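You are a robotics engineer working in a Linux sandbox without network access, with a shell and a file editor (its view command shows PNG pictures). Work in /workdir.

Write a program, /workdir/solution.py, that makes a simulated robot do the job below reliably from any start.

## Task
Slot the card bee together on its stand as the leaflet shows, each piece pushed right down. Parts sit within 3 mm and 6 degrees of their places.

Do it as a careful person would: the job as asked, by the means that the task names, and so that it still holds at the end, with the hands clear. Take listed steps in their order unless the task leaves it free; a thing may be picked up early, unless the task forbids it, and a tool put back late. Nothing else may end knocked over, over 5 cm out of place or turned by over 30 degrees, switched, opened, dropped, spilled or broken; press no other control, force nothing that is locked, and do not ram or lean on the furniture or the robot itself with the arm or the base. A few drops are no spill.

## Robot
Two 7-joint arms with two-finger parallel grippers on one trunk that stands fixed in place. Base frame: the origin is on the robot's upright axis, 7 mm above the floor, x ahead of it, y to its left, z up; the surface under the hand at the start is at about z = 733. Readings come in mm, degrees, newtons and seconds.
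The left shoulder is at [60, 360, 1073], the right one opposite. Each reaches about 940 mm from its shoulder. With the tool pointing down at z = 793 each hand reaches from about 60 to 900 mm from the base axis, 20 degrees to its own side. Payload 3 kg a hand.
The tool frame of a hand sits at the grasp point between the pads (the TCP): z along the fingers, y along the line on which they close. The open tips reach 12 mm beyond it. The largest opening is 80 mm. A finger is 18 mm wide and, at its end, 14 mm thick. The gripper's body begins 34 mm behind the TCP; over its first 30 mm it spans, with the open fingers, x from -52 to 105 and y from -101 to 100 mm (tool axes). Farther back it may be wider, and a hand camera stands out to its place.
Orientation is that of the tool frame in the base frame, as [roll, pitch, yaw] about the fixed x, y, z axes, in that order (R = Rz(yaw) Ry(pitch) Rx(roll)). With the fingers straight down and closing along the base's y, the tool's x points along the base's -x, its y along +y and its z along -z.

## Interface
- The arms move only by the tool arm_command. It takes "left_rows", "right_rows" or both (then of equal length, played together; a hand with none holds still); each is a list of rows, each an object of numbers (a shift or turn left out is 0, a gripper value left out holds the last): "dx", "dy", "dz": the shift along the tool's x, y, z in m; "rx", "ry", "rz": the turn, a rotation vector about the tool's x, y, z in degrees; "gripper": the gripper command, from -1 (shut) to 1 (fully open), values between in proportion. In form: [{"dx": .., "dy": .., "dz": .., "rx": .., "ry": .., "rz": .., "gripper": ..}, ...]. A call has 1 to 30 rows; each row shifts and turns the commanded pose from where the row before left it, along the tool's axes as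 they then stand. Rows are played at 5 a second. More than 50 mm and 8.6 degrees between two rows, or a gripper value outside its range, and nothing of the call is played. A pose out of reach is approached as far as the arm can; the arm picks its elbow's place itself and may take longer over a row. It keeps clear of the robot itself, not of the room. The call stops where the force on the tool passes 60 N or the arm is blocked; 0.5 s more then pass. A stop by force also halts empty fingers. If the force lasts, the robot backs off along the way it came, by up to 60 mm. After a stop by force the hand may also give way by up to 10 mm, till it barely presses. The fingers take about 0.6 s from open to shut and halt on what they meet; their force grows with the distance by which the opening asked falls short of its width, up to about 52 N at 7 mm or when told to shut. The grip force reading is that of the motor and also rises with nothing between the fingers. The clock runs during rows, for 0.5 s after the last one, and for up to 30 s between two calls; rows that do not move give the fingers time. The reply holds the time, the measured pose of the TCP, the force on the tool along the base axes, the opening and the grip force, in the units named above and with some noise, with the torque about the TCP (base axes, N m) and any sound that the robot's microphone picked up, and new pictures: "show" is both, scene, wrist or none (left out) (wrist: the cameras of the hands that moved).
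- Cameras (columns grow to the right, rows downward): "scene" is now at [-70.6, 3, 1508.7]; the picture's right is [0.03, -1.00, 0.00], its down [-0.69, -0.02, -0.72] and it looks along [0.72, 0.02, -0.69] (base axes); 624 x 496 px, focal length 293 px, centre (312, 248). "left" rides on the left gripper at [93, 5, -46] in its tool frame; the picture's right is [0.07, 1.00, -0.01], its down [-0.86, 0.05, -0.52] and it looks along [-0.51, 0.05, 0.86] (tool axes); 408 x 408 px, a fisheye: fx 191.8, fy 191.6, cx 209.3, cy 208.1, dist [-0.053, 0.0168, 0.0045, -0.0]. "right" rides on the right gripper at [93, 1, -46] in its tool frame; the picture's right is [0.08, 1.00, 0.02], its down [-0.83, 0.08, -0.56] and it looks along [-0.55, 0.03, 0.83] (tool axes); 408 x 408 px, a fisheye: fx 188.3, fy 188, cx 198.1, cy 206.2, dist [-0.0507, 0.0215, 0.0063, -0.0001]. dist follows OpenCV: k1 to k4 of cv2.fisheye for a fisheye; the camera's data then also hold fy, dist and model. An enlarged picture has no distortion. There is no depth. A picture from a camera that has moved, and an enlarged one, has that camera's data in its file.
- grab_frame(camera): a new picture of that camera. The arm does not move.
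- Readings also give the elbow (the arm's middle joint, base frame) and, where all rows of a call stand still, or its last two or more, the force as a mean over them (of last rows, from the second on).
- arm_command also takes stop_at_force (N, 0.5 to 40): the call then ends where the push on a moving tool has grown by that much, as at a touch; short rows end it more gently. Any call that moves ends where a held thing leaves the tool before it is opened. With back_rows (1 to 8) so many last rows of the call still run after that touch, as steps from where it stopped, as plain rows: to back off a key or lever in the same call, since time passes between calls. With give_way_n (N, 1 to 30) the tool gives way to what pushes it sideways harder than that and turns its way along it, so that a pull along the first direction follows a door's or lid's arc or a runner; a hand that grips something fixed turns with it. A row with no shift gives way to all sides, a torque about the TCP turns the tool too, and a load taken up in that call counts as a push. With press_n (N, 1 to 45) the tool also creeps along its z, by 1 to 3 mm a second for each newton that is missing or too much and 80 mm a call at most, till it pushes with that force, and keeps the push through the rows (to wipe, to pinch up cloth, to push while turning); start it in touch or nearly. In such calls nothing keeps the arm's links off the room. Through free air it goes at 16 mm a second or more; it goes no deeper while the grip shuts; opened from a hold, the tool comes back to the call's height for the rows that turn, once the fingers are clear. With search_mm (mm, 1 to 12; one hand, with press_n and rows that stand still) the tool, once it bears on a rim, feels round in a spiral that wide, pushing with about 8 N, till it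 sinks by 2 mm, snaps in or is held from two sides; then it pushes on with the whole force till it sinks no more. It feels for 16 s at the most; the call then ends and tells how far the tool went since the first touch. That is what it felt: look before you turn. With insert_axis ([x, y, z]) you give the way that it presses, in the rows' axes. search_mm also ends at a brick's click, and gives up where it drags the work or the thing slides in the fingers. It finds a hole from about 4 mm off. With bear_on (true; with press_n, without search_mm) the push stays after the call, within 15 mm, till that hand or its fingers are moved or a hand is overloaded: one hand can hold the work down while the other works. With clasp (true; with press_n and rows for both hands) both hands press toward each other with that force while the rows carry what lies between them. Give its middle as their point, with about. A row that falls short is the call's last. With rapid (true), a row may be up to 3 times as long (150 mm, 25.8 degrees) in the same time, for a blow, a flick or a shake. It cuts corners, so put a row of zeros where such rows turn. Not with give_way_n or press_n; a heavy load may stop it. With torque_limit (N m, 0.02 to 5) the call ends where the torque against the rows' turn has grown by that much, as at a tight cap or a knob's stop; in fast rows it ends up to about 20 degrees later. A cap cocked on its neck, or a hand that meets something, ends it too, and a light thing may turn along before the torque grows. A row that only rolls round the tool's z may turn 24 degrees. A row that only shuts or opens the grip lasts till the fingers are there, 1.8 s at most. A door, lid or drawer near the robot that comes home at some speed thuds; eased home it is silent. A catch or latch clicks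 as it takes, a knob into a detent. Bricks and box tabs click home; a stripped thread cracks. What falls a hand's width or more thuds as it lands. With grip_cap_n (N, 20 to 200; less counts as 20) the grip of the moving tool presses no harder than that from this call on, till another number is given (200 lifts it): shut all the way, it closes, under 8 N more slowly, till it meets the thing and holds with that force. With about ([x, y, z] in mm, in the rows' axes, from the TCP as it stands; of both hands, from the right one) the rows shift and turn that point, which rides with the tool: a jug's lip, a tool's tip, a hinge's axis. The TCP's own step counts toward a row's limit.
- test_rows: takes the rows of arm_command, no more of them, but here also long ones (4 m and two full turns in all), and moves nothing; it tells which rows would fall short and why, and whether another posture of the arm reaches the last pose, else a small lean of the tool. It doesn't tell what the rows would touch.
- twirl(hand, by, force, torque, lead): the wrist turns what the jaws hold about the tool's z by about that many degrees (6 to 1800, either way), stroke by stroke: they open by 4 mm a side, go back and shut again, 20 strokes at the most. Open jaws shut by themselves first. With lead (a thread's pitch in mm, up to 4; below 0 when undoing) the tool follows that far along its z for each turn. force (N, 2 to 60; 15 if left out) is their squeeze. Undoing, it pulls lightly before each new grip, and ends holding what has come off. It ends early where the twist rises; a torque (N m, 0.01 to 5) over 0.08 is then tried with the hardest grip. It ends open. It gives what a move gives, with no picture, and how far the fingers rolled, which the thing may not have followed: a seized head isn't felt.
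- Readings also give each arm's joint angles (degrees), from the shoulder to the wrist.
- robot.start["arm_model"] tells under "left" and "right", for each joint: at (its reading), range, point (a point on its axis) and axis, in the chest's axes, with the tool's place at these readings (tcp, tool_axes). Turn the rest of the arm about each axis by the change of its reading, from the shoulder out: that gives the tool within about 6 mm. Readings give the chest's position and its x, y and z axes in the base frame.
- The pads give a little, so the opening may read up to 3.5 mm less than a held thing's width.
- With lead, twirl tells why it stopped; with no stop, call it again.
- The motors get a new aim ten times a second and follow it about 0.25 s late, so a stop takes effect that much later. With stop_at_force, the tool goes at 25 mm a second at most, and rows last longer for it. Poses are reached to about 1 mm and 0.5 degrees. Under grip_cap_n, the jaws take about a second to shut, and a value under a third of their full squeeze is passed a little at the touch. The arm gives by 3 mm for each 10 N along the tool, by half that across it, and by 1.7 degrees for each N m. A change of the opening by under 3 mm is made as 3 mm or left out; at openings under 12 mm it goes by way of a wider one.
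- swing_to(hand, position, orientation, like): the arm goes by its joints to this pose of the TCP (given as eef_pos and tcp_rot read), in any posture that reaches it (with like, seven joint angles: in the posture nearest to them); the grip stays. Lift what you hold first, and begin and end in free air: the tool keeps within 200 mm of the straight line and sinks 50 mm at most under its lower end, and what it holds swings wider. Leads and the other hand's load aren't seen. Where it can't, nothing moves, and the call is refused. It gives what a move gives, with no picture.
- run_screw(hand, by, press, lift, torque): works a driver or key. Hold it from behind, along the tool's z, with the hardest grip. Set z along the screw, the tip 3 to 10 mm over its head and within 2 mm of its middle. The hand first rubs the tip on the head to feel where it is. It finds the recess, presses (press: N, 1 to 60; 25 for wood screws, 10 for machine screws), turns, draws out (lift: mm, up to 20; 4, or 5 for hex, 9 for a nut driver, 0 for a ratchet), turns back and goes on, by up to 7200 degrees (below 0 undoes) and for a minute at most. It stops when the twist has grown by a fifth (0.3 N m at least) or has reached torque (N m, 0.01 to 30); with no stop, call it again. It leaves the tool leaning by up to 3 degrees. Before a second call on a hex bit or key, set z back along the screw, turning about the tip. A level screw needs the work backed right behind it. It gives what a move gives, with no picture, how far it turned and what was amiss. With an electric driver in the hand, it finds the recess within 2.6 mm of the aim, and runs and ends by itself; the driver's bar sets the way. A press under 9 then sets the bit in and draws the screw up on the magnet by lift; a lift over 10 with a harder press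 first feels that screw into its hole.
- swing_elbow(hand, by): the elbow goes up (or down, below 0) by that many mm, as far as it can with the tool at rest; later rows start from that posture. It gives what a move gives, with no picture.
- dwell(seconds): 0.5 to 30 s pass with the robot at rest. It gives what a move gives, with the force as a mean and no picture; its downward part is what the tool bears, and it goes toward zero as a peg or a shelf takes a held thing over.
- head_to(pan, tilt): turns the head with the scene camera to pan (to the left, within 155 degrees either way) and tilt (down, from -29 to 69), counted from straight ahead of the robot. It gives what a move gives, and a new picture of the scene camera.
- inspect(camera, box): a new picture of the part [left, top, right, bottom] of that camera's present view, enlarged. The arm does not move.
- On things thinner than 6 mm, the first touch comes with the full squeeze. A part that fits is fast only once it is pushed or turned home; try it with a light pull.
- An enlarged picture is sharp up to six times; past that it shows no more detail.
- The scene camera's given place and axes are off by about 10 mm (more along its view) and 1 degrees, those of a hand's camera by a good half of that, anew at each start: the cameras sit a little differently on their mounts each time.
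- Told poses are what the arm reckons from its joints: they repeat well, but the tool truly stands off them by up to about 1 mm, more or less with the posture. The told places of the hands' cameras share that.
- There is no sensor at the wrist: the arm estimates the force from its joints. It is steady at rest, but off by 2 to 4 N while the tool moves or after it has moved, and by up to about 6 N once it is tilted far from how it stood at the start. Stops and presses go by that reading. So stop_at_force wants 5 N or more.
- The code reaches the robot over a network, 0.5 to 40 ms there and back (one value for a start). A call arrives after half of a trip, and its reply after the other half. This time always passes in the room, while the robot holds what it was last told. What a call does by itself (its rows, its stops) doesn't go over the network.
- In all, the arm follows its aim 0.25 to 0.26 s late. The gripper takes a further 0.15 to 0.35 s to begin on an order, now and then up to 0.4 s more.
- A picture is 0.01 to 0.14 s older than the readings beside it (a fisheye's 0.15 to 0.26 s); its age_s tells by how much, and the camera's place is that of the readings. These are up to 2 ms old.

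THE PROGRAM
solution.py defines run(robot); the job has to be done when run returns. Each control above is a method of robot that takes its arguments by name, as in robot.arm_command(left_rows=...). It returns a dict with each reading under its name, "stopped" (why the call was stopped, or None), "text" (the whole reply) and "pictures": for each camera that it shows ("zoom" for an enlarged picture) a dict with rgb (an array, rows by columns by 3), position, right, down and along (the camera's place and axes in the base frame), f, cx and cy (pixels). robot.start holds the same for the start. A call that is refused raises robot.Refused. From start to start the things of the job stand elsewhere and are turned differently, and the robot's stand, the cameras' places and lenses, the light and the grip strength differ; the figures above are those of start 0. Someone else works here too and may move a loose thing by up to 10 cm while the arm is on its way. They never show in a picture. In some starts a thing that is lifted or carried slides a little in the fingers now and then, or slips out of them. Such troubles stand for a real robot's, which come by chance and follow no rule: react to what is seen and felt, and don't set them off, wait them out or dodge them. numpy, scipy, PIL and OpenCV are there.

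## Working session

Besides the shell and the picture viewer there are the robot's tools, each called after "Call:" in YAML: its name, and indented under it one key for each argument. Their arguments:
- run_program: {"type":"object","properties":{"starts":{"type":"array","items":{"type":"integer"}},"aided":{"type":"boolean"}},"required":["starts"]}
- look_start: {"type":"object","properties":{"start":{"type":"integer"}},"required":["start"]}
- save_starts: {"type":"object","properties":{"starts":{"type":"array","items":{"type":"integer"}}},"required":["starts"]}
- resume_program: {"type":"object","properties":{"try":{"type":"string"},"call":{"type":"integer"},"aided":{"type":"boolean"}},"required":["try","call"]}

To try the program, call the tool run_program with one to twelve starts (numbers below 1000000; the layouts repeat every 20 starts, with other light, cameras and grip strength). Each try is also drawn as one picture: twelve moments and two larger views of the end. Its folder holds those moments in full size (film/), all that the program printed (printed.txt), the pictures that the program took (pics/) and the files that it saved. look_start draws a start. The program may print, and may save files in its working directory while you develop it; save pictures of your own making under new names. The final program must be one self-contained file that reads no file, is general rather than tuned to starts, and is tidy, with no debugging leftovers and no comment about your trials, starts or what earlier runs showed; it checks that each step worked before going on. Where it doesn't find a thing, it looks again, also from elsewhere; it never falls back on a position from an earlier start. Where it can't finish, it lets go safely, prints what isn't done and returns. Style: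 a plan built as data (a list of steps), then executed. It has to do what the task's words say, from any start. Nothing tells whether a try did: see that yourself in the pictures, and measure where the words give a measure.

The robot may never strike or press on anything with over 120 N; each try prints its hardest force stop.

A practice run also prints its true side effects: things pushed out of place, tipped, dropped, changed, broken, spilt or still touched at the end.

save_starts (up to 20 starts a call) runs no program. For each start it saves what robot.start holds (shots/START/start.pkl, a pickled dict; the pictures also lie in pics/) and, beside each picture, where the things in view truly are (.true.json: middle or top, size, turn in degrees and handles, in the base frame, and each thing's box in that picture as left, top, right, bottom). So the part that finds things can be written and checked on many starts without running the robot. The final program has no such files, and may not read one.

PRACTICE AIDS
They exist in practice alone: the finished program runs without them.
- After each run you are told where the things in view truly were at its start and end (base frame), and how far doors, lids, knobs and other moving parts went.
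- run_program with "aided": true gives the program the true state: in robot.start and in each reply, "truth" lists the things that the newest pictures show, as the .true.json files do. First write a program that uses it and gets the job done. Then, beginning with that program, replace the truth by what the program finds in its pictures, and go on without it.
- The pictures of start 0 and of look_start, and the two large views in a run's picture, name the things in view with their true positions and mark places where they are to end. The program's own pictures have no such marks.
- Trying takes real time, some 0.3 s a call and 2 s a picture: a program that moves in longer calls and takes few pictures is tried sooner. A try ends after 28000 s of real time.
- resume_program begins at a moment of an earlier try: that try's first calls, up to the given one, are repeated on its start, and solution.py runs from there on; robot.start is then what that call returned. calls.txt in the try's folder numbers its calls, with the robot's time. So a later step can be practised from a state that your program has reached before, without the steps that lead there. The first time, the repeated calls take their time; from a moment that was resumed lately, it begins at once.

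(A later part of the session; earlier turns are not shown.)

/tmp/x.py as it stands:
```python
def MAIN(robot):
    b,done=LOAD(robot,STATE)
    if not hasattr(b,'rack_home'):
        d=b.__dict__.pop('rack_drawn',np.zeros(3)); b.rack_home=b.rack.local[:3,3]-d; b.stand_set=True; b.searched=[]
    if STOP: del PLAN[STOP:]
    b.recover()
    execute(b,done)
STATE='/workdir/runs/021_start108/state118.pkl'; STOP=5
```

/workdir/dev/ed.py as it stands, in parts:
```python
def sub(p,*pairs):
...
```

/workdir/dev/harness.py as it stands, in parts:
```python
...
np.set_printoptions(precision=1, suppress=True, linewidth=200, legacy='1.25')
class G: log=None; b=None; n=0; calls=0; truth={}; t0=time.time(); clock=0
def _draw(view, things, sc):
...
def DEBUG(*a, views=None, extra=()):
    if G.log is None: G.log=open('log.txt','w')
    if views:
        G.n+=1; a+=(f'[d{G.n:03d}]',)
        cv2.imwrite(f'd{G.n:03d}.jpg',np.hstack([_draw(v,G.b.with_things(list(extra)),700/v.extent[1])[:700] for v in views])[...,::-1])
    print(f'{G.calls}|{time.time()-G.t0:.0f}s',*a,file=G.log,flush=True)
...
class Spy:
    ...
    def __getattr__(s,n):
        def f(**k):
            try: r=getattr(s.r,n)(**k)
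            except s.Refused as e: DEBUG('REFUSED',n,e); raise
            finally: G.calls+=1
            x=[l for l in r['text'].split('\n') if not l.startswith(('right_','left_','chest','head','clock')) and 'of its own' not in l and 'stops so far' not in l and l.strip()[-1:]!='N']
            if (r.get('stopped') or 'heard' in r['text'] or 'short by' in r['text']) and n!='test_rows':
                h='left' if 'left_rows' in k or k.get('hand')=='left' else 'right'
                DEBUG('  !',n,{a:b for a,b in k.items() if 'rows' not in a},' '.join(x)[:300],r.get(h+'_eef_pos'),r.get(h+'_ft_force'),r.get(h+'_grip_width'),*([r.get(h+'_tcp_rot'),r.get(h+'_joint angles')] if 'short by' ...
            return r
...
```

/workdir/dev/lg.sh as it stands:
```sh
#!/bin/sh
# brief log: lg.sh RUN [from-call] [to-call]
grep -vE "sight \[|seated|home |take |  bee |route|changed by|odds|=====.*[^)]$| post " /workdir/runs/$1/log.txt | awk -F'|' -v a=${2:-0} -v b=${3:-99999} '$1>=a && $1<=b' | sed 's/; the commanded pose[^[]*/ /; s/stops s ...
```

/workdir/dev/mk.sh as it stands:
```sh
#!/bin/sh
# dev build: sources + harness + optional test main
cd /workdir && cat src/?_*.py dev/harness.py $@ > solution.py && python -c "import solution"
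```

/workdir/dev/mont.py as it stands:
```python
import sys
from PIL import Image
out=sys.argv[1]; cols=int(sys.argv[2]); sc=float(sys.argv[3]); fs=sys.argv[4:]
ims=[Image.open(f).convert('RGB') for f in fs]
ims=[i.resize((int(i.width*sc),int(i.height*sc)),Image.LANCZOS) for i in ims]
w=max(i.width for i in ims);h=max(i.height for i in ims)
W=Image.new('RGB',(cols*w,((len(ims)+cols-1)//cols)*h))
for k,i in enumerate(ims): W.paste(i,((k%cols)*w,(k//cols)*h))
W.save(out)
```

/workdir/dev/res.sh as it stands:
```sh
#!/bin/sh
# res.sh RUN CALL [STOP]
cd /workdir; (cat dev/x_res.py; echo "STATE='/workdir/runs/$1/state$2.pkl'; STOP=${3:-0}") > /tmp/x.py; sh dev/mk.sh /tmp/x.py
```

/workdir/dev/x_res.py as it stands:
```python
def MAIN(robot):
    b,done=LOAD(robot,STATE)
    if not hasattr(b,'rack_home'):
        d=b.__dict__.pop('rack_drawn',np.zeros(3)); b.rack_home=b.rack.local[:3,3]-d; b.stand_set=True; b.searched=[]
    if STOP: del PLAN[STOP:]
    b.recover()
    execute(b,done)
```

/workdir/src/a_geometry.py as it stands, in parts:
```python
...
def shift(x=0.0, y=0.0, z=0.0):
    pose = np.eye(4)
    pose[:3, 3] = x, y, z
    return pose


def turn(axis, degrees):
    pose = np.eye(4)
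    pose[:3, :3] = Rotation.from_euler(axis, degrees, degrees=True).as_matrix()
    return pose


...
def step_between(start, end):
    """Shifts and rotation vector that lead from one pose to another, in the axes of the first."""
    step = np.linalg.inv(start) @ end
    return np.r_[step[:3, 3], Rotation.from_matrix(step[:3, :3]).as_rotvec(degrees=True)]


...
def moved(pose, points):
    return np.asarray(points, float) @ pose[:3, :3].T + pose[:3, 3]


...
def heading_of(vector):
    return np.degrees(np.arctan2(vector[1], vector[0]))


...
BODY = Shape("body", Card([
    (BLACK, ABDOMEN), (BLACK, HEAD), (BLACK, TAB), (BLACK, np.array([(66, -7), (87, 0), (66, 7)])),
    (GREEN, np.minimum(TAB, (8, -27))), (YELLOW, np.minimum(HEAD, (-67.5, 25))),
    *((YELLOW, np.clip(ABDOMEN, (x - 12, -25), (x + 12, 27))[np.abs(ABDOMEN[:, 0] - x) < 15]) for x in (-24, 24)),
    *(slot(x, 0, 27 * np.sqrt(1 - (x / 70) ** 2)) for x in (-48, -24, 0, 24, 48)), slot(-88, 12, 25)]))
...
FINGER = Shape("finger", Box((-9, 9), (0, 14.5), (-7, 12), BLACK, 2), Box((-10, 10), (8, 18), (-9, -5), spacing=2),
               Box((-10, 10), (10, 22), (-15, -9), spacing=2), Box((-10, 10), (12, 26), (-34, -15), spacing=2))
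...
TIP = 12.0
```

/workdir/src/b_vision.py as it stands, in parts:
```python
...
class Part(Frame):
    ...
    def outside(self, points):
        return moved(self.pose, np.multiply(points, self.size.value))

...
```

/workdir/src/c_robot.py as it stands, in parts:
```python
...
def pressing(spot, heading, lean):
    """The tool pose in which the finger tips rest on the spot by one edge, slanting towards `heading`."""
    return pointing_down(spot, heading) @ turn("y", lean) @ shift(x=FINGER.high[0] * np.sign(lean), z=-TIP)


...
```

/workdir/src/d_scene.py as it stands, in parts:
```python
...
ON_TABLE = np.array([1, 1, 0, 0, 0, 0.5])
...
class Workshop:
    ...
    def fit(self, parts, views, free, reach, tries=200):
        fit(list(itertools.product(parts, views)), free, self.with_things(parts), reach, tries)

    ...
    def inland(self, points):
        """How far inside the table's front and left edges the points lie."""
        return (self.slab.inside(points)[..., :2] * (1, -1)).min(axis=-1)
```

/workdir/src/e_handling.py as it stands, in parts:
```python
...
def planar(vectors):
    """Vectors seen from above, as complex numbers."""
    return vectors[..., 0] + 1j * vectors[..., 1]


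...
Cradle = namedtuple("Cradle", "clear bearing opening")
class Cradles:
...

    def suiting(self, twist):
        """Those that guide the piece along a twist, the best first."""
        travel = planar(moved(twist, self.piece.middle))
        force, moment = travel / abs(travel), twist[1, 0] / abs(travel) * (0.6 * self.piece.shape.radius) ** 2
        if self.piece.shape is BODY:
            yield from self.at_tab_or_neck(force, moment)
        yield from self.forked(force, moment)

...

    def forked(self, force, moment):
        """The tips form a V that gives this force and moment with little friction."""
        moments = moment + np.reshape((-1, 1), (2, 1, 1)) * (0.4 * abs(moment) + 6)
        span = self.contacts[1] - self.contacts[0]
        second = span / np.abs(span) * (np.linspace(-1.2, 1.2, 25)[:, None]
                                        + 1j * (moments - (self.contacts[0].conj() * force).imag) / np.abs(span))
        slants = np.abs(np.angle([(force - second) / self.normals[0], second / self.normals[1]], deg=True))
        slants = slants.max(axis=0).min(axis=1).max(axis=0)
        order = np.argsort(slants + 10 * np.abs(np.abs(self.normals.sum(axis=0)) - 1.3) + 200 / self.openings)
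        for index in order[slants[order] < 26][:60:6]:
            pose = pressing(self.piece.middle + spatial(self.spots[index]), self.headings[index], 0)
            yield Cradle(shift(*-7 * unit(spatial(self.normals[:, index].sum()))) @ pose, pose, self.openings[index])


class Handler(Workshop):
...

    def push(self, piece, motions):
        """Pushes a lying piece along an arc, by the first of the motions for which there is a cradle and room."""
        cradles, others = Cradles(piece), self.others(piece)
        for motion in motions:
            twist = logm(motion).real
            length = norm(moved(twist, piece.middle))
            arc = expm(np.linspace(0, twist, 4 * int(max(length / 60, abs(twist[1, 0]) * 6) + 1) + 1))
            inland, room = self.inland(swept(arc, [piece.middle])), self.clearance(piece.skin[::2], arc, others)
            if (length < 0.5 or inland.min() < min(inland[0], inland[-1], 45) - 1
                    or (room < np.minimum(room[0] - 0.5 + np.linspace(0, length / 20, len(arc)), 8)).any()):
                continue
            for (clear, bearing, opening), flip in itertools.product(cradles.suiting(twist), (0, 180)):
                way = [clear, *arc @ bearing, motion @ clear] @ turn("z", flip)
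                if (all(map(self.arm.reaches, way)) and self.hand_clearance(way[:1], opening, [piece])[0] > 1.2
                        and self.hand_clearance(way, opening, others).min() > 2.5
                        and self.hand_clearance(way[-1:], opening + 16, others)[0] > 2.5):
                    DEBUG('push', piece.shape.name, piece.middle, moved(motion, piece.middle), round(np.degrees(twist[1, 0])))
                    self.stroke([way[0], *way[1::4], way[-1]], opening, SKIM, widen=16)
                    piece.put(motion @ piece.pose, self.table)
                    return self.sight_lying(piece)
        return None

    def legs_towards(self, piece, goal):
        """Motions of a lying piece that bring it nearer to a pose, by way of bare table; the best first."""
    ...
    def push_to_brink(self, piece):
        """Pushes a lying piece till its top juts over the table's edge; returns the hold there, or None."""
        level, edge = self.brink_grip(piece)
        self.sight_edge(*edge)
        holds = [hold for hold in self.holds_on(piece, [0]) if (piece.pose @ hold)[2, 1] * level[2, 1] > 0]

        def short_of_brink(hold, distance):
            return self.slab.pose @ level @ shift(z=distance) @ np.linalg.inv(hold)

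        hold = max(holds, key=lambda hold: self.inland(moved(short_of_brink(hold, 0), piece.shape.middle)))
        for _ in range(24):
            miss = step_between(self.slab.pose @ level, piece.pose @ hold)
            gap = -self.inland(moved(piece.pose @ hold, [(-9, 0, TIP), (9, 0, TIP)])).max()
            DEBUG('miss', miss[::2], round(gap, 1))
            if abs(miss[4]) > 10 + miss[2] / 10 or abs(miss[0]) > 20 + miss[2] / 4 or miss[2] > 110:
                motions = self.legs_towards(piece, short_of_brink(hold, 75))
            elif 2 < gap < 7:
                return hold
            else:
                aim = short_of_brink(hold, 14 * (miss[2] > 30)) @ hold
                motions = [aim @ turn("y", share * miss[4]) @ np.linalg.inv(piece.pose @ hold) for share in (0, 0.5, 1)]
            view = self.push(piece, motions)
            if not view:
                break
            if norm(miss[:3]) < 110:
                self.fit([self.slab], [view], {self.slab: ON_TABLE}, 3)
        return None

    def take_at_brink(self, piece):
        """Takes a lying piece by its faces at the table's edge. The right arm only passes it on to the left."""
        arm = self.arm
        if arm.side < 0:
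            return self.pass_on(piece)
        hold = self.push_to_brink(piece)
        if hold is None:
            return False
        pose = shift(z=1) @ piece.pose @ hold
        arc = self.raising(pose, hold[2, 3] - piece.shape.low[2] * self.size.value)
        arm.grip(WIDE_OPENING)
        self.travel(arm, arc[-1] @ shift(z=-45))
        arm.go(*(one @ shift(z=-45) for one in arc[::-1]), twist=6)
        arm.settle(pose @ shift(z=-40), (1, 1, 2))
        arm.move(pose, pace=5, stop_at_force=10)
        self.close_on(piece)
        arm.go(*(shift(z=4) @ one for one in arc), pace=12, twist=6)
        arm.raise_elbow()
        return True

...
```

```bash
cd /workdir && sh dev/lg.sh 025_start108 0 330
```

```text
17|12s refind stand [ 460. -221.1 736.4] [0.93] [d001]
27|23s refind rack [626.6 89. 736.4] [0.85, 0.81, 0.84, 0.8, 0.88, 0.89, 0.91, 0.93, 0.92] [d002]
41|43s seek body [ 552. -168. 739.4] [ 522.5 -171.1 737.6] [0, -0, 1.0] 0.7933630347251892 [d003]
51|51s edge (0, -1, 0) [-0.1 -1.1 0. 0. 0. 0.8] [d005]
51|51s miss [171.1 775.3 -92.3] -262.3
53|58s push body [ 522.5 -171.1 737.9] [472.5 -84.5 737.9] 35
64|74s stroke right [ 554.8 -260.8 749.9] 150 0 30 False -2.3 [-0.7 -0.5 -0.7] [-2. -1. -0.7]
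70|78s lying [ 7.2 11.9 12.6] 0.86 [d006]
70|78s push body [ 467.5 -101. 737.9] [382.5 46.2 737.9] 0
80|97s stroke right [429.5 -90.5 749.9] -25 0 40 False -2.5 [0.5 0.1 0.2] [-0.4 -1.3 -0.3]
86|101s lying [ 2.6 9.6 -6.9] 0.84 [d007]
98|111s refind stand [ 460.2 -221.3 736.4] [0.91] [d008]
108|121s refind rack [626.3 89.2 736.4] [0.84, 0.82, 0.87, 0.82, 0.86, 0.82, 0.93, 0.86, 0.93] [d009]
114|128s straighten left [8.3, -13.3, 45.9, 145.4, 13.5, 44.8, 83.6] [51.8, -9.1, 1.7, 145.2, 0.4, 43.8, 92.9]
123|135s straighten left [30, -2.1, -60.4, 131.1, -2.1, 50, -29.3] [-15.6, -1.2, -15, 131.2, -0.2, 49.8, -30.6]
124|141s seek body [400. 56. 739.4] [381.3 37.3 738. ] [0, -0, 1.0] 0.8152258992195129 [d010]
129|145s edge (0, -1, 0) [-0.1 0.2 0. 0. 0. 0. ] [d011]
129|145s miss [ 242.1 554.1 -133. ] -118.8
129|145s push body [381.3 37.3 737.9] [408.5 295.9 737.9] -100
147|180s stroke left [344.8 52.2 749.9] 148 0 40 False -2.3 [-0.1 0.1 0. ] [0.5 0.2 0.6]
153|185s lying [ 3.3 7.7 -5.1] 0.81 [d012]
153|185s miss [160.9 262.1 -27.9] -96.7
153|185s push body [401.3 297. 737.9] [499. 509.3 737.9] -28
156|190s straighten left [-62.7, -57.5, 68.3, 154.2, 56.7, 69.5, 5.8] [-8.3, -23.8, 14.2, 158.9, 8, 44.6, 41.7]
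165|214s stroke left [425.3 328.4 749.9] -137 0 40 False -2.7 [-0.3 0.2 0.1] [ 0.6 -0.9 0.1]
171|218s lying [ 3.1 -8.2 5.6] 0.86 [d013]
171|218s miss [ 5.2 82.2 -5.6] -75.4
171|218s push body [498.2 502.5 737.9] [483.5 568.2 737.9] -6
180|231s stroke left [515.4 439.8 749.9] 110 0 16 False -2.5 [-0.2 -0.8 0.1] [ 0.9 -0.4 0.4]
186|236s lying [ 3.1 -1.1 -0.2] 0.83 [d014]
186|236s miss [-2.4 17.1 0.2] -11.3
186|236s push body [480.7 566.3 737.9] [474.1 582.3 737.9] 0
194|245s stroke left [491.6 502.2 749.9] 105 0 16 False -2.5 [-0.4 0.1 0.2] [1.5 0.1 0.5]
200|249s lying [-1.6 0. -0.4] 0.83 [d015]
200|249s miss [-2.7 0.5 0.4] 4.5
203|253s straighten left [-63.7, -12.6, 49.3, 144.1, 13.6, 44.9, -10.5] [-16.9, -8.3, 2.1, 144.3, 0.7, 43.9, -0.8]
216|276s ! arm_command {} left joints allow a turn about the tool's z of: [190, -140.0] stopped in row 5 (left hand): the held thing left the tool [483.2, 415.8, 852.4] [0.8, 0, -1
216|276s TROUBLE the left arm was stopped on its way
216|276s ===== body into the stand (recover)
235|293s refind stand [ 460.1 -221. 736.4] [0.89] [d017]
245|304s refind rack [626.3 89.3 736.4] [0.84, 0.83, 0.83, 0.82, 0.87, 0.91, 0.94, 0.88, 0.94] [d018]
259|323s seek body [488. 416. 739.4] [491.9 384.4 737.5] [0, 0, 1.0] 0.7996838092803955 [d019]
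269|331s edge (0, -1, 0) [-0.2 -0.1 0. 0. 0. -0.1] [d021]
269|331s miss [ 40.5 248.4 -161.7] -198.8
269|331s push body [491.9 384.4 737.9] [477.5 505.8 737.9] -100
287|357s stroke left [530.3 375.2 749.9] 176 0 40 False -2.5 [-0.1 -0. -0.9] [ 0.4 -0.5 0.7]
293|361s lying [ -8.9 6.9 -10.2] 0.84 [d022]
293|361s miss [ 38.6 92. -71.8] -89.9
293|361s push body [472.1 499.4 737.9] [477.5 505.8 737.9] -72
296|366s straighten left [-80.8, -34.7, 67.5, 148.1, 40.1, 54.1, 43.1] [-29, -14.5, 15.2, 150.4, 5.6, 43.8, 68.3]
309|384s stroke left [463. 461. 749.9] -93 0 40 False -2.4 [ 0.1 0.2 -0.2] [ 1.1 -0.7 0.5]
315|388s lying [ -9.8 8. -13.4] 0.83 [d023]
315|388s miss [ 14.1 69.2 -13.4] -66.5
315|388s push body [469. 507.5 737.9] [461.8 563.7 737.9] -13
324|400s stroke left [431.6 495.2 749.9] -152 0 40 False -2.5 [0.7 0.2 0.1] [ 1. -0.8 0.4]
330|404s lying [ 1.3 -9.7 6.8] 0.81 [d024]
330|404s miss [-3.5 22.8 6.9] -15.7
330|404s push body [464.3 556.8 737.9] [458.6 577.7 737.9] 7
```

```bash
cd /workdir && sh dev/lg.sh 025_start108 330 480; cat runs/025_start108/log.txt | awk -F'|' '$1>=200 && $1<=217' | cut -c1-330
```

```text
330|404s lying [ 1.3 -9.7 6.8] 0.81 [d024]
330|404s miss [-3.5 22.8 6.9] -15.7
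330|404s push body [464.3 556.8 737.9] [458.6 577.7 737.9] 7
333|407s straighten left [-75.5, -20.9, 48.1, 149.9, 22.1, 46.4, -37.2] [-31.3, -14.3, 2.9, 150.7, 1, 43.4, -21.4]
339|414s stroke left [424.9 558.1 749.9] -172 0 40 False -2.5 [-0.3 0.4 0.3] [ 0.7 -0.4 1.1]
345|418s lying [ 1.9 -8.8 6.7] 0.81 [d025]
345|418s miss [-4.3 7.7 6.6] -1.2
345|418s push body [461.5 571.7 737.9] [458.7 577.8 737.9] 7
353|425s stroke left [422.1 572.9 749.9] -172 0 40 False -2.6 [-0.1 0.4 -0.1] [ 0.7 0. -0.2]
359|429s lying [ 1.7 -8.9 6.5] 0.81 [d026]
359|429s miss [-4.3 7.6 6.5] -1.1
359|429s push body [461.4 571.5 737.9] [458.6 577.5 737.9] 7
367|435s stroke left [422. 572.6 749.9] -172 0 40 False -2.4 [-0.2 0.6 0.4] [ 1.4 -0.2 0.6]
373|439s lying [ 1.8 -8.6 6.3] 0.81 [d027]
373|439s miss [-4.2 7.7 6.3] -1.2
373|439s push body [461.4 571.4 737.9] [458.6 577.6 737.9] 6
381|446s stroke left [422. 572.4 749.9] -172 0 40 False -2.5 [-0.5 0.2 -0.1] [1.2 0.2 0.9]
387|450s lying [ 1.8 -8.5 6.2] 0.82 [d028]
387|450s miss [-4.1 7.4 6.2] -1.1
387|450s push body [461.3 571.6 737.9] [458.6 577.6 737.9] 6
395|457s stroke left [421.9 572.6 749.9] -171 0 40 False -2.6 [-0.9 0.2 0.3] [0.5 0.7 0.4]
401|461s lying [ 1.5 -8.2 6.2] 0.81 [d029]
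401|461s miss [-3.9 7.1 6.2] -0.8
401|462s push body [461. 571.9 737.9] [458.5 577.5 737.9] 6
409|469s stroke left [421.5 572.8 749.9] -171 0 40 False -2.5 [-0.1 0.8 0.1] [ 1.3 -0.8 1. ]
415|473s lying [ 2. -8.1 6. ] 0.81 [d030]
415|473s miss [-4. 7. 6.] -0.7
415|473s push body [461.4 572. 737.9] [458.7 577.5 737.9] 6
423|480s stroke left [421.9 572.8 749.9] -171 0 40 False -2.3 [-0.1 0.1 -0.1] [ 0.6 -0.4 0.5]
429|484s lying [ 1.4 -8.2 5.6] 0.81 [d031]
429|484s miss [-3.7 7.1 5.6] -1.0
429|484s push body [461.1 571.6 737.9] [458.6 577.4 737.9] 6
437|491s stroke left [421.7 572.2 749.9] -171 0 40 False -2.5 [-0.3 0.7 0.1] [ 0.3 -0.9 1.4]
443|495s lying [ 1.5 -7.8 5.6] 0.81 [d032]
443|495s miss [-3.6 7.1 5.6] -1.0
443|495s push body [461.1 571.8 737.9] [458.6 577.7 737.9] 6
451|501s stroke left [421.6 572.4 749.9] -171 0 40 False -2.4 [-0.1 0.5 0.2] [ 0. -0.9 0.6]
457|505s lying [ 1.5 -8. 5.7] 0.81 [d033]
457|505s miss [-3.7 6.9 5.7] -0.8
457|505s push body [461. 572. 737.9] [458.6 577.6 737.9] 6
465|511s stroke left [421.6 572.6 749.9] -171 0 40 False -2.3 [ 0.3 0.2 -0.4] [ 0.5 -0.6 0.4]
471|515s lying [ 1.4 -7.7 5.4] 0.81 [d034]
471|515s miss [-3.3 6.9 5.4] -0.9
471|515s push body [460.9 572.1 737.9] [458.7 577.7 737.9] 5
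479|521s stroke left [421.4 572.5 749.9] -171 0 40 False -2.3 [ 0.4 -0.3 0.4] [-0.1 -0.1 0.8]
200|249s lying [-1.6  0.  -0.4] 0.83 [d015]
200|249s miss [-2.7  0.5  0.4] 4.5
203|253s straighten left [-63.7, -12.6, 49.3, 144.1, 13.6, 44.9, -10.5] [-16.9, -8.3, 2.1, 144.3, 0.7, 43.9, -0.8]
214|272s post [ 0.2 -1.4  2.5] 0.89680845 [d016]
214|273s route [[495.0, 474.0, 116.0], [384.0, -57.0, 116.0], [460.0, -221.0, 129.0]]
216|276s   ! arm_command {} left joints allow a turn about the tool's z of: [190.0, -140.0] stopped in row 5 (left hand): the held thing left the tool; the commanded pose is now the measured one [483.2, 415.8, 852.4] [0.8, 0.0, -1.2] 0.0
216|276s TROUBLE the left arm was stopped on its way
216|276s ===== body into the stand (recover)
```

```bash
cd /workdir && export OMP_NUM_THREADS=1 && python - <<'E'
import sys; sys.path.insert(0,'dev')
from ed import sub
sub('e_handling.py',
('    def suiting','    def forked'),
'''    def suiting(self, twist, exact):
        """Those that guide the piece along a twist, the best first.

        The body can also go top first with the tips behind its tab, and any way, though not exactly,
        with its neck loose between them."""
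        piece, up = self.piece, self.piece.pose[:3, 2]
        travel = planar(moved(twist, piece.middle))
        force, moment = travel / abs(travel), twist[1, 0] / abs(travel) * (0.6 * piece.shape.radius) ** 2
        if piece.shape is BODY and abs(np.angle(force / planar(up), deg=True)) < 15 and abs(moment) < 16:
            behind = pressing(piece.outside((-14, 0, BODY.low[2])) - FINGER.high[0] * up, heading_of(up), 0)
            yield Cradle(shift(*-5 * up) @ behind, behind, 16)
        if piece.shape is BODY and not exact:
            loose = pressing(piece.outside((-62, 0, 0)), heading_of(up) + 90, 0)
            yield Cradle(loose, loose, 38 * piece.size.value + 4.5)
        yield from self.forked(force, moment)

''',
'def push(self, piece, motions):','def push(self, piece, motions, exact=False):',
'cradles.suiting(twist), (0, 180)','cradles.suiting(twist, exact), (0, 180)',
('        for _ in range(24):\n            miss','    def take_at_brink'),
'''        for _ in range(18):
            pose = piece.pose @ hold
            miss = step_between(self.slab.pose @ level, pose)
            gap = -self.inland(moved(pose, [(-9, 0, TIP), (9, 0, TIP)])).max()
            DEBUG('miss', miss[::2], round(gap, 1))
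            if abs(miss[4]) < 11 + miss[2] / 15 and abs(miss[0]) < 25 and miss[2] < 110:
                if 2 < gap < 7:
                    return hold
                aim = pose @ shift(z=gap - 4.5 + 10 * (gap < -25))
                view = self.push(piece, [aim @ turn("y", -share * miss[4]) @ np.linalg.inv(pose) for share in (1, 0.5, 0)],
                                 exact=gap < 2)
                if view:
                    self.fit([self.slab], [view], {self.slab: ON_TABLE}, 3)
                    continue
            if not self.push(piece, self.legs_towards(piece, short_of_brink(hold, 75))):
                break
        return None

''')
sub('dev/harness.py','            try: r=getattr(s.r,n)(**k)',"            if G.calls>G.limit: raise SystemError('call limit')\n            try: r=getattr(s.r,n)(**k)",'class G: log=None;','class G: limit=2600; log=None;')
E
sed -i 's/    b.recover()/    G.limit=800; b.recover()/' dev/x_res.py
sh dev/res.sh 021_start110 144 5; python /tmp/t4.py 021_start108 118 0 222034
```

```text
slab [321.3 602.7 736.4] rack [626.5  89.2 736.4] stand [ 460.3 -221.   736.4]
body [585. 335.] 31 ok 1s 483,504/100 479,459/56 483,504/0 469,563/0 465,577/0
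body [405. -33.] 14 ok 1s 356,53/-100 374,222/-76 455,470/0 498,508/0 483,567/0 480,580/0
body [409.  14.] 11 ok 1s 360,100/0 378,270/54 483,504/0 469,563/0 465,577/0
wing [508. -97.] 23 ok 1s 372,5/-100 399,264/-27 405,514/0 391,573/0 387,586/0
feeler [ 503. -126.] 3 ok 0s 500,-82/-48 362,18/0 442,265/0 386,515/0 371,574/0 368,588/0
yellow [475. -31.] 0 ok 25s 505,-65/0 339,-29/-29 419,218/0 396,512/0 382,571/0 378,584/0
```

Call:
resume_program:
  try: "021_start110"
  call: 144

```text
start 110: the program ran to its end; ended at 1302 s after 660 calls; force stops 0; side effects: none; picture: runs/026_start110/film.png
truly, at the start (base frame, mm): bee stand middle [709.0, -172.0, 746.0], turned -87.0 degrees; card bee body middle [801.0, 133.0, 780.0], turned -94.0 degrees; small black card disc middle [658.0, 204.0, 762.0], turned 96.0 degrees; yellow card disc middle [665.0, 127.0, 769.0], turned -83.0 degrees; large black card disc middle [668.0, 171.0, 772.0], turned 95.0 degrees; yellow card disc middle [676.0, 44.0, 769.0], turned 96.0 degrees; small black card disc middle [665.0, 91.0, 762.0], turned 114.0 degrees; card wing middle [750.0, 196.0, 777.0], turned -84.0 degrees; card wing middle [759.0, 117.0, 777.0], turned -84.0 degrees; card feeler piece middle [753.0, -4.0, 768.0], turned -84.0 degrees; bee parts rack middle [726.0, 113.0, 743.0], turned -84.0 degrees
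truly, at the end (base frame, mm): bee stand middle [574.0, -124.0, 746.0], turned -64.0 degrees; card bee body middle [574.0, -123.0, 786.0], turned -65.0 degrees; small black card disc middle [640.0, 323.0, 762.0], turned 96.0 degrees; yellow card disc middle [647.0, 246.0, 769.0], turned -84.0 degrees; large black card disc middle [579.0, -134.0, 804.0], turned 115.0 degrees; yellow card disc middle [658.0, 162.0, 769.0], turned 96.0 degrees; small black card disc middle [646.0, 210.0, 762.0], turned 114.0 degrees; card wing middle [732.0, 314.0, 777.0], turned -84.0 degrees; card wing middle [741.0, 235.0, 777.0], turned -84.0 degrees; card feeler piece middle [735.0, 114.0, 768.0], turned -84.0 degrees; bee parts rack middle [708.0, 231.0, 743.0], turned -84.0 degrees; bee leaflet middle [963.0, -129.0, 864.0], turned -94.0 degrees
body into the stand: the left arm was stopped on its way
body into the stand: the left arm was stopped on its way
```

```bash
cd /workdir && sed -i 's/changed by|odds/changed by|straighten|odds/' dev/lg.sh && sh dev/lg.sh 026_start110 0 400
```

```text
19|17s refind stand [ 560.4 -130.7 732.5] [0.94] [d001]
29|28s refind rack [707.4 231. 732.5] [0.84, 0.8, 0.83, 0.84, 0.78, 0.82, 0.85, 0.83, 0.87] [d002]
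43|47s seek body [ 624. -104. 735.5] [ 594.2 -104.6 753. ] [0.34, 0.16, 0.93] 0.8561608195304871 [d003]
48|54s slide body -0.6 41 [63.3 29.8]
54|65s stroke left [ 557.7 -132.4 778.6] -155 12 6 False -2.7 [0.6 0.5 0.1] [-0.6 -1.9 1.7]
71|81s refind stand [ 560.6 -131.1 732.5] [0.89] [d005]
81|90s refind rack [707.2 231. 732.5] [0.83, 0.81, 0.83, 0.81, 0.78, 0.87, 0.84, 0.89, 0.86] [d006]
95|115s seek body [648. -88. 735.5] [612.5 -97. 743.6] [0.16, 0.08, 0.98] 0.8199474215507507 [d007]
95|115s slide body -0.6 25 [50.8 23.6]
101|129s stroke left [ 585. -114.7 763.6] -155 17 6 True -1.0 [ 0.5 -0.1 2.1] [ 0. -0.8 0.7]
118|145s refind stand [ 563.3 -129.7 732.5] [0.95] [d008]
129|157s refind rack [707.6 230.9 732.5] [0.81, 0.8, 0.82, 0.8, 0.85, 0.87, 0.9, 0.84, 0.87] [d009]
143|178s seek body [664. -80. 735.5] [627.2 -89.5 741.2] [0.12, -0.02, 0.99] 0.8290056586265564 [d010]
143|178s slide body -0.6 11 [19.1 8.8]
149|190s stroke left [ 593.2 -109.9 760.7] 25 42 6 False -0.5 [ 0.5 -0.1 -0.4] [ 0.3 -2.9 0. ]
166|207s refind stand [ 567. -127.7 732.5] [0.92] [d011]
176|218s refind rack [707.5 231. 732.5] [0.8, 0.76, 0.76, 0.78, 0.89, 0.84, 0.9, 0.91, 0.87] [d012]
190|238s seek body [664. -80. 735.5] [628.7 -88. 741.5] [0.12, -0.02, 0.99] 0.8206868171691895 [d013]
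190|238s slide body -0.6 15 [25.2 12.2]
196|252s stroke left [ 596.9 -113.9 760.6] 26 42 6 False -0.3 [ 0.5 -0.4 0.3] [ 0. -0.9 0.6]
213|269s refind stand [ 574.8 -123.4 732.5] [0.95] [d014]
223|278s refind rack [707.4 231. 732.5] [0.82, 0.79, 0.81, 0.84, 0.79, 0.85, 0.84, 0.84, 0.9] [d015]
238|299s seek body [664. -72. 735.5] [636.6 -83.7 734.6] [0.01, 0, 1.0] 0.7983646988868713 [d016]
243|304s edge (1, 0, 0) [-10.1 0.3 0. 0. 0. 0.7] [d017]
243|304s miss [541.4 552.7 -51.4] -330.8
245|311s push body [636.6 -83.7 734. ] [626.2 15.8 734. ] 0
254|326s stroke right [ 671.9 -175.7 746. ] -84 0 17 False -2.0 [ 0.6 -0.9 0.1] [-0.1 -0.4 0.2]
260|329s lying [ 0.8 -3.2 -2.8] 0.87 [d018]
260|329s push body [630.3 16.6 734. ] [475. 85.8 734. ] 0
270|346s stroke right [607.7 49.3 746. ] -65 0 40 False -2.0 [0.1 0. 0. ] [-0.4 -1.2 0.3]
276|350s lying [ 2. -8.1 6.2] 0.88 [d019]
276|350s push body [481.1 87.1 734. ] [402.2 99.9 734. ] 0
285|362s stroke right [455.1 117.2 746. ] -59 0 40 True -1.0 [-0.7 0.3 0.1] [ 0.7 0.2 -1.3]
291|369s lying [ 2.5 -8.1 6.2] 0.87 [d020]
303|382s refind stand [ 574.9 -123.6 732.5] [0.97] [d021]
313|392s refind rack [707.2 230.9 732.5] [0.84, 0.77, 0.84, 0.85, 0.8, 0.82, 0.86, 0.84, 0.85] [d022]
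327|411s seek body [440. 112. 735.5] [407.6 101.5 734.1] [0.01, 0, 1.0] 0.7574098706245422 [d023]
332|416s edge (1, 0, 0) [-0.1 0.2 0. 0. 0. 0. ] [d024]
332|416s miss [466. 273.3 -61. ] -94.0
332|416s push body [407.6 101.5 734. ] [434.8 360.1 734. ] -61
346|441s stroke left [378.5 128.5 746. ] 127 0 40 False -1.5 [-0.5 0.7 0.3] [-0.5 -1.5 1.2]
352|445s lying [ 2.7 7.9 -6.2] 0.8 [d025]
352|445s miss [198.2 166.1 6.2] -84.8
352|445s push body [427.9 359.2 734. ] [425.1 580.4 734. ] 6
364|469s stroke left [441.5 396.5 746. ] -120 0 40 False -1.5 [ 0.2 0.1 -0.3] [ 1. -2.1 0.4]
370|473s lying [ 2.6 -8.1 6.2] 0.83 [d026]
370|473s miss [ 5. 82. -6.2] -70.9
370|473s push body [429.8 576.2 734. ] [367.2 592.8 734. ] -6
379|483s stroke left [490.2 551.1 746. ] 162 0 16 False -1.6 [ 0.4 0.3 -0.3] [-0.3 -1.5 -1.1]
385|485s lying [-4.7 -0.6 -0.2] 0.86 [d027]
385|485s miss [ 4.4 17.3 0.3] -10.8
385|485s push body [369.7 596.8 734. ] [355.7 603.2 734. ] 0
393|492s stroke left [426.9 565.1 746. ] 156 0 16 False -1.5 [0.3 0.7 0.3] [ 0.1 -1. 1.3]
399|494s lying [-0.2 -0.9 0. ] 0.85 [d028]
399|494s miss [4. 2.9 0. ] 2.6
```

```bash
cd /workdir && sh dev/lg.sh 026_start110 400 | grep -vE "stroke|push|miss|refind"; grep route runs/026_start110/log.txt; python dev/mont.py /tmp/m.jpg 1 0.6 runs/026_start110/d003.jpg runs/026_start110/d010.jpg
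```

```text
415|516s ! arm_command {} left joints allow a turn about the tool's z of: [170, -160.0] stopped in row 22 (left hand): the held thing left the tool [461.3, 255, 849.5] [1, -0.3, 1.
415|516s TROUBLE the left arm was stopped on its way
415|516s ===== body into the stand (recover)
458|558s seek body [448. 272. 735.5] [423.8 241.3 734.2] [0, 0, 1.0] 0.8076834678649902 [d032]
468|565s edge (1, 0, 0) [ 1.1 0.1 0. 0. 0. -0.3] [d034]
488|588s lying [-8.1 2.5 -3.7] 0.79 [d035]
504|602s lying [-10. -4.6 9.5] 0.83 [d036]
519|615s lying [-9.4 -0.3 -0.6] 0.85 [d037]
533|626s lying [-0. 0.8 -0.5] 0.82 [d038]
547|654s ! arm_command {} left joints allow a turn about the tool's z of: [210, -170.0] stopped in row 30 (left hand): the held thing left the tool [636.9, -22.7, 845.2] [-0.5, -0.
547|654s TROUBLE the left arm was stopped on its way
547|654s ===== body into the stand (recover)
588|702s seek body [560. -16. 847.5] [608.7 12.4 783.3] [0.9, 0.43, 0.01] 0.82212836 [d042]
660|793s END k 0.934 z 733.1 slab [353.5 753.8 733.1] -3.6 cpu 110
413|511s route [[455.0, 552.0, 117.0], [470.0, -174.0, 117.0], [575.0, -124.0, 130.0]]
545|645s route [[453.0, 552.0, 117.0], [593.0, 29.0, 117.0], [680.0, -73.0, 117.0], [575.0, -123.0, 130.0]]
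604|720s route [[612.0, 6.0, 100.0], [680.0, -73.0, 100.0], [575.0, -124.0, 131.0]]
635|753s route [[650.0, 290.0, 99.0], [540.0, 283.0, 99.0], [592.0, 28.0, 99.0], [679.0, -73.0, 184.0], [581.0, -133.0, 187.0]]
```

View /tmp/m.jpg

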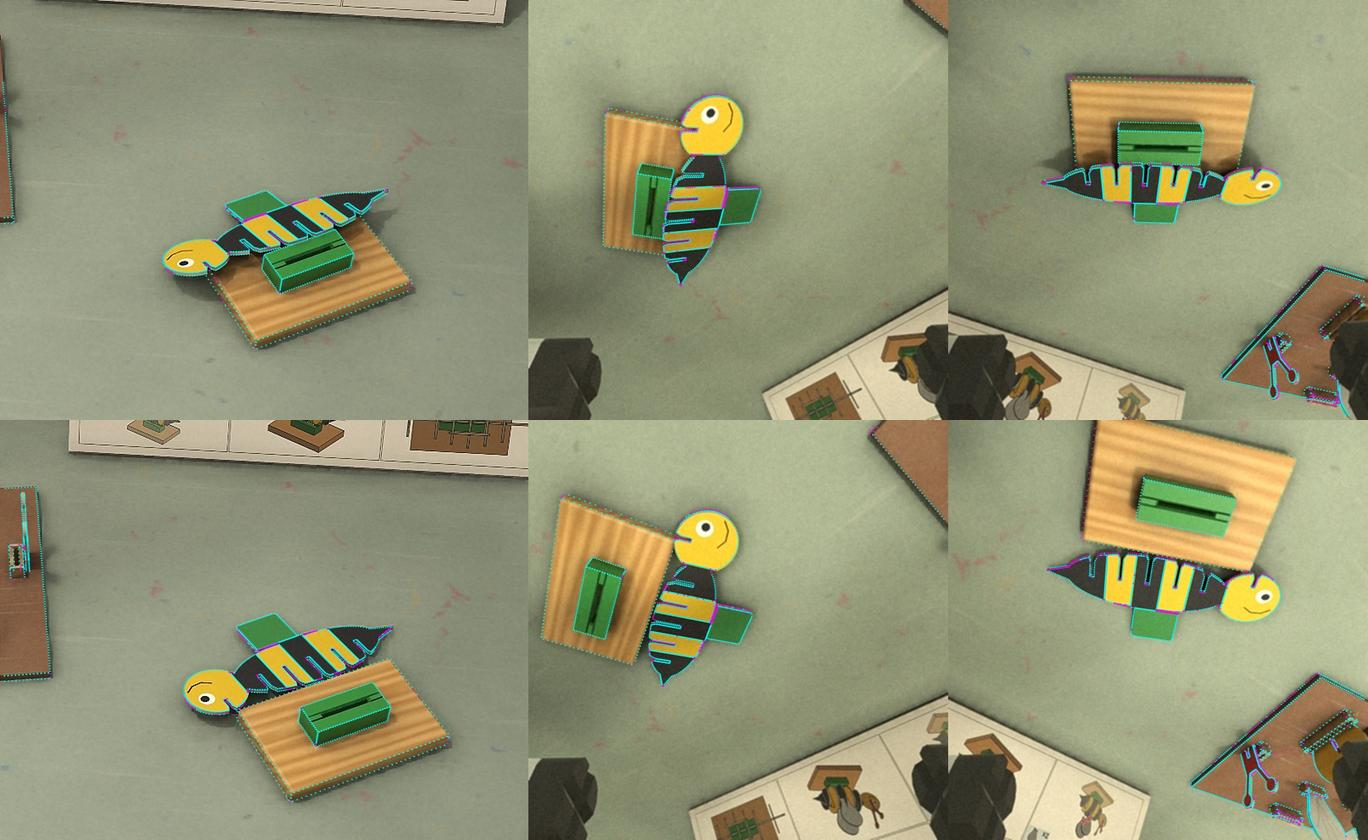

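```bash
cd /workdir && grep "=====" runs/019_start45/log.txt | tail -12; grep "=====" runs/019_start47/log.txt | tail -12; sh dev/res.sh 019_start45 305 9
```

```text
196|326s ===== large disc onto the middle 
225|381s ===== front yellow disc 
239|429s ===== front yellow disc (recover)
305|548s ===== front yellow disc 
311|558s ===== rear yellow disc 
339|620s ===== rear yellow disc (recover)
358|645s ===== rear yellow disc (recover)
377|669s ===== rear yellow disc (recover)
396|696s ===== rear yellow disc (recover)
415|720s ===== rear yellow disc (recover)
434|744s ===== rear yellow disc (recover)
453|767s ===== rear yellow disc (recover)
314|687s ===== body into the stand 
387|829s ===== large disc onto the middle 
398|844s ===== large disc onto the middle (recover)
471|951s ===== large disc onto the middle 
474|955s ===== large disc onto the middle (recover)
529|1032s ===== large disc onto the middle 
639|1248s ===== large disc onto the middle (recover)
659|1268s ===== large disc onto the middle (recover)
679|1287s ===== large disc onto the middle (recover)
699|1306s ===== large disc onto the middle (recover)
719|1326s ===== large disc onto the middle (recover)
760|1380s ===== large disc onto the middle 
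```

Call:
resume_program:
  try: "019_start45"
  call: 305

```text
start 45: the program ran to its end; ended at 1861 s after 801 calls; force stops 0; side effects: none; picture: runs/027_start45/film.png
truly, at the start (base frame, mm): bee stand middle [646.0, -96.0, 747.0], turned -96.0 degrees; card bee body middle [696.0, 231.0, 780.0], turned -76.0 degrees; small black card disc middle [542.0, 269.0, 762.0], turned 89.0 degrees; yellow card disc middle [554.0, 200.0, 769.0], turned 104.0 degrees; large black card disc middle [544.0, 241.0, 772.0], turned 104.0 degrees; yellow card disc middle [582.0, 108.0, 769.0], turned 99.0 degrees; small black card disc middle [570.0, 148.0, 762.0], turned 98.0 degrees; card wing middle [626.0, 285.0, 777.0], turned -76.0 degrees; card wing middle [644.0, 208.0, 777.0], turned -76.0 degrees; card feeler piece middle [654.0, 107.0, 768.0], turned 108.0 degrees; bee parts rack middle [613.0, 200.0, 743.0], turned -76.0 degrees; bee leaflet middle [907.0, 16.0, 864.0], turned -87.0 degrees; crimper frame middle [835.0, -132.0, 1412.0], turned -86.0 degrees; top plate middle [809.0, -328.0, 1376.0], turned -86.0 degrees
truly, at the end (base frame, mm): bee stand middle [501.0, -190.0, 747.0], turned -65.0 degrees; card bee body middle [501.0, -189.0, 786.0], turned -65.0 degrees; small black card disc middle [523.0, 294.0, 749.0], turned -80.0 degrees; yellow card disc middle [496.0, -180.0, 804.0], turned 118.0 degrees; large black card disc middle [506.0, -200.0, 804.0], turned 115.0 degrees; yellow card disc middle [486.0, 92.0, 738.0], turned 10.0 degrees; small black card disc middle [525.0, 160.0, 751.0], turned -77.0 degrees; card wing middle [608.0, 278.0, 777.0], turned -80.0 degrees; card wing middle [621.0,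 201.0, 777.0], turned -80.0 degrees; card feeler piece middle [627.0, 101.0, 768.0], turned 104.0 degrees; bee parts rack middle [592.0, 196.0, 743.0], turned -80.0 degrees
rear yellow disc: the yellow disc does not come free
rear yellow disc: the yellow disc does not come free
, line 924, in park
    self.travel(arm, pose)
    ~~~~~~~~~~~^^^^^^^^^^^
  File "solution.py", line 913, in travel
    if arm.move(up, over):
       ~~~~~~~~^^^^^^^^^^
  File "solution.py", line 772, in move
    return self.play(self.rows_through(self.tool.pose, waypoints, pace, twist), **options)
           ~~~~~~~~~^^^^^^^^^^^^^^^^^^^^^^^^^^^^^^^^^^^^^^^^^^^^^^^^^^^^^^^^^^^^^^^^^^^^^^
  File "solution.py", line 748, in play
    reply = self.robot.arm_command(**{self.name + "_rows": rows[first:first + 30]}, **options)
  File "solution.py", line 2177, in f
    if G.calls>G.limit: raise SystemError('call limit')
                        ^^^^^^^^^^^^^^^^^^^^^^^^^^^^^^^
SystemError: call limit
```

```bash
cd /workdir; sh dev/lg.sh 027_start45 | grep -vE "miss|refind|edge" | cut -c1-130 | head -70
```

```text
42|46s seek yellow disc [ 512. -176. 808.2] [ 496.5 -180.7 809.7] [-0.46, 0.89, 0.0] 0.9451489448547363 [d003]
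54|61s slide yellow disc -0.6 82 [-121.7 -32.7]
61|77s stroke left [625. 132.9 768.2] 15 12 6 True -1.0 [-1. -0.7 0.9] [ 3.5 -1.3 1.9]
100|121s seek yellow disc [560. 104. 760.2] [559.9 105.3 752.6] [0.08, -0.31, 0.95] 0.8641304969787598 [d008]
109|139s seek small black disc [552. 152. 760.2] [549.6 156.1 752.7] [0, -0.01, 1.0] 0.9409708976745605 [d009]
109|140s slide yellow disc -0.6 67 [-101.4 -27.2]
115|154s stroke left [615. 111.4 766.3] 105 17 6 True -1.0 [ 0.9 -0.2 -0.4] [ 0.7 -0.7 1.5]
154|193s seek yellow disc [544. 104. 760.2] [550.4 101.6 752.2] [0.07, -0.29, 0.96] 0.8367859125137329 [d012]
154|194s slide yellow disc -0.6 62 [-94.9 -24.5]
160|207s stroke left [605.1 108.7 766.5] 104 17 6 True -1.0 [-0.1 0.8 0.4] [-0.4 -0.8 2.5]
200|250s seek yellow disc [544. 104. 760.2] [545.6 100. 751.5] [0.07, -0.28, 0.96] 0.8127034306526184 [d015]
200|251s slide yellow disc -0.6 60 [-88.2 -22.3]
206|264s stroke left [600.8 106. 765.6] 104 17 6 True -1.0 [-0.1 0.1 0.4] [ 1.3 -0.1 2.3]
247|304s seek yellow disc [504. 88. 744.2] [512.1 86.1 740.1] [-0.17, -0.04, 0.98] 0.8164840340614319 [d018]
247|306s slide yellow disc -0.6 11 [-14. 0.2]
253|320s stroke left [572.5 85.4 755.7] -31 12 6 True -1.0 [-1.1 -0.3 1.7] [ 2. -1. 7.2]
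296|364s seek yellow disc [496. 88. 744.2] [502.2 87.8 740.3] [-0.17, -0.04, 0.98] 0.8159302473068237 [d021]
296|366s slide yellow disc -0.6 11 [-14. 0.6]
302|378s stroke left [562.6 86.7 756. ] -33 12 6 False -2.6 [-0.2 0.2 0.3] [ 1.5 -0.1 2.5]
344|421s seek yellow disc [496. 88. 744.2] [502. 87.9 740.4] [-0.17, -0.04, 0.98] 0.8263270258903503 [d024]
344|421s TROUBLE the yellow disc does not come free
344|421s ===== rear yellow disc (recover)
381|464s seek yellow disc [496. 88. 744.2] [501.7 87.7 740.4] [-0.17, -0.04, 0.98] 0.8338586091995239 [d027]
386|473s slide yellow disc -0.6 11 [-14. 0.6]
392|483s stroke left [562.1 86.5 756. ] -33 12 6 False -2.7 [-0.3 -0.4 -0.1] [ 2.4 -1.3 3. ]
435|528s seek yellow disc [496. 88. 744.2] [501.3 87.5 740.5] [-0.17, -0.04, 0.98] 0.8084485530853271 [d031]
435|529s slide yellow disc -0.6 11 [-14. 0.7]
441|543s stroke left [561.6 85.1 756.1] -33 12 6 True -1.0 [-0.7 0.4 1.9] [1.3 0. 2.4]
483|586s seek yellow disc [496. 88. 744.2] [500.1 88.1 740.1] [-0.18, -0.03, 0.98] 0.8111642599105835 [d034]
483|588s slide yellow disc -0.6 11 [-14. 0.7]
489|600s stroke left [560.4 85.7 755.9] -33 12 6 True -1.0 [-0.9 1. 1.6] [ 1.6 -1.1 1.4]
533|646s seek yellow disc [496. 88. 744.2] [499. 88.2 740.4] [-0.18, -0.04, 0.98] 0.8079565763473511 [d037]
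533|648s slide yellow disc -0.6 11 [-14. 0.8]
539|662s stroke left [559.3 85.7 756.1] -33 12 6 False -2.5 [ 0.1 0.9 -0.1] [ 3. -0.9 2. ]
582|708s seek yellow disc [496. 88. 744.2] [499.1 87.9 740.4] [-0.17, -0.04, 0.98] 0.818642258644104 [d040]
582|709s slide yellow disc -0.6 11 [-14. 0.8]
588|724s stroke left [559.5 86.5 756.1] -33 12 6 False -2.7 [ 0.3 -0.2 0.2] [ 2.3 -1.9 3.9]
630|772s seek yellow disc [496. 88. 744.2] [498.7 87.9 740.5] [-0.17, -0.04, 0.98] 0.8266782760620117 [d043]
630|773s slide yellow disc -0.6 11 [-14. 0.8]
636|786s stroke left [559. 86.5 756.2] -33 12 6 False -2.8 [-1.1 0.3 -0.1] [ 1.2 -0.7 2.7]
680|836s seek yellow disc [496. 88. 744.2] [498.5 88.5 740.4] [-0.18, -0.03, 0.98] 0.803804874420166 [d046]
680|836s TROUBLE the yellow disc does not come free
680|836s ===== rear yellow disc (recover)
715|878s seek yellow disc [496. 88. 744.2] [499. 88.2 740. ] [-0.18, -0.03, 0.98] 0.816042423248291 [d049]
720|886s slide yellow disc -0.6 11 [-14. 0.8]
726|897s stroke left [559.2 85.7 755.8] -33 12 6 False -2.3 [-0.7 0.3 0.3] [ 0.1 -2. 2.5]
768|942s seek yellow disc [496. 88. 744.2] [498.6 88.3 740.3] [-0.17, -0.04, 0.98] 0.8151519894599915 [d053]
768|943s slide yellow disc -0.6 11 [-14. 0.8]
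774|960s stroke left [559. 86.9 756. ] -33 12 6 True -1.0 [-0.6 -0.3 2.1] [ 2. -2.1 5.2]
801|988s Traceback (most recent call last):
801|988s END k 0.931 z 733.2 slab [168.9 810.3 733.2] 3.7 cpu 210
```

```bash
cd /workdir && python dev/mont.py /tmp/m.jpg 1 0.62 runs/027_start45/d002.jpg runs/027_start45/d008.jpg runs/027_start45/d021.jpg; grep "refind rack" runs/027_start45/log.txt | cut -c1-60 | head -9
```

```text
30|28s refind rack [613.5 197.9 733.2] [0.88, 0.85, 0.88, 0.
88|103s refind rack [613.2 197.8 733.2] [0.8, 0.85, 0.88, 0.
142|176s refind rack [610.5 197.3 733.2] [0.84, 0.86, 0.84, 
188|232s refind rack [609.4 197.1 733.2] [0.84, 0.85, 0.88, 
233|286s refind rack [609.3 197.2 733.2] [0.87, 0.86, 0.88, 
281|345s refind rack [602.8 196.4 733.2] [0.89, 0.83, 0.84, 
330|402s refind rack [602.8 196.4 733.2] [0.88, 0.86, 0.82, 
365|444s refind rack [602.6 196.2 733.2] [0.89, 0.87, 0.83, 
421|510s refind rack [602.3 195.7 733.2] [0.88, 0.84, 0.84, 
```

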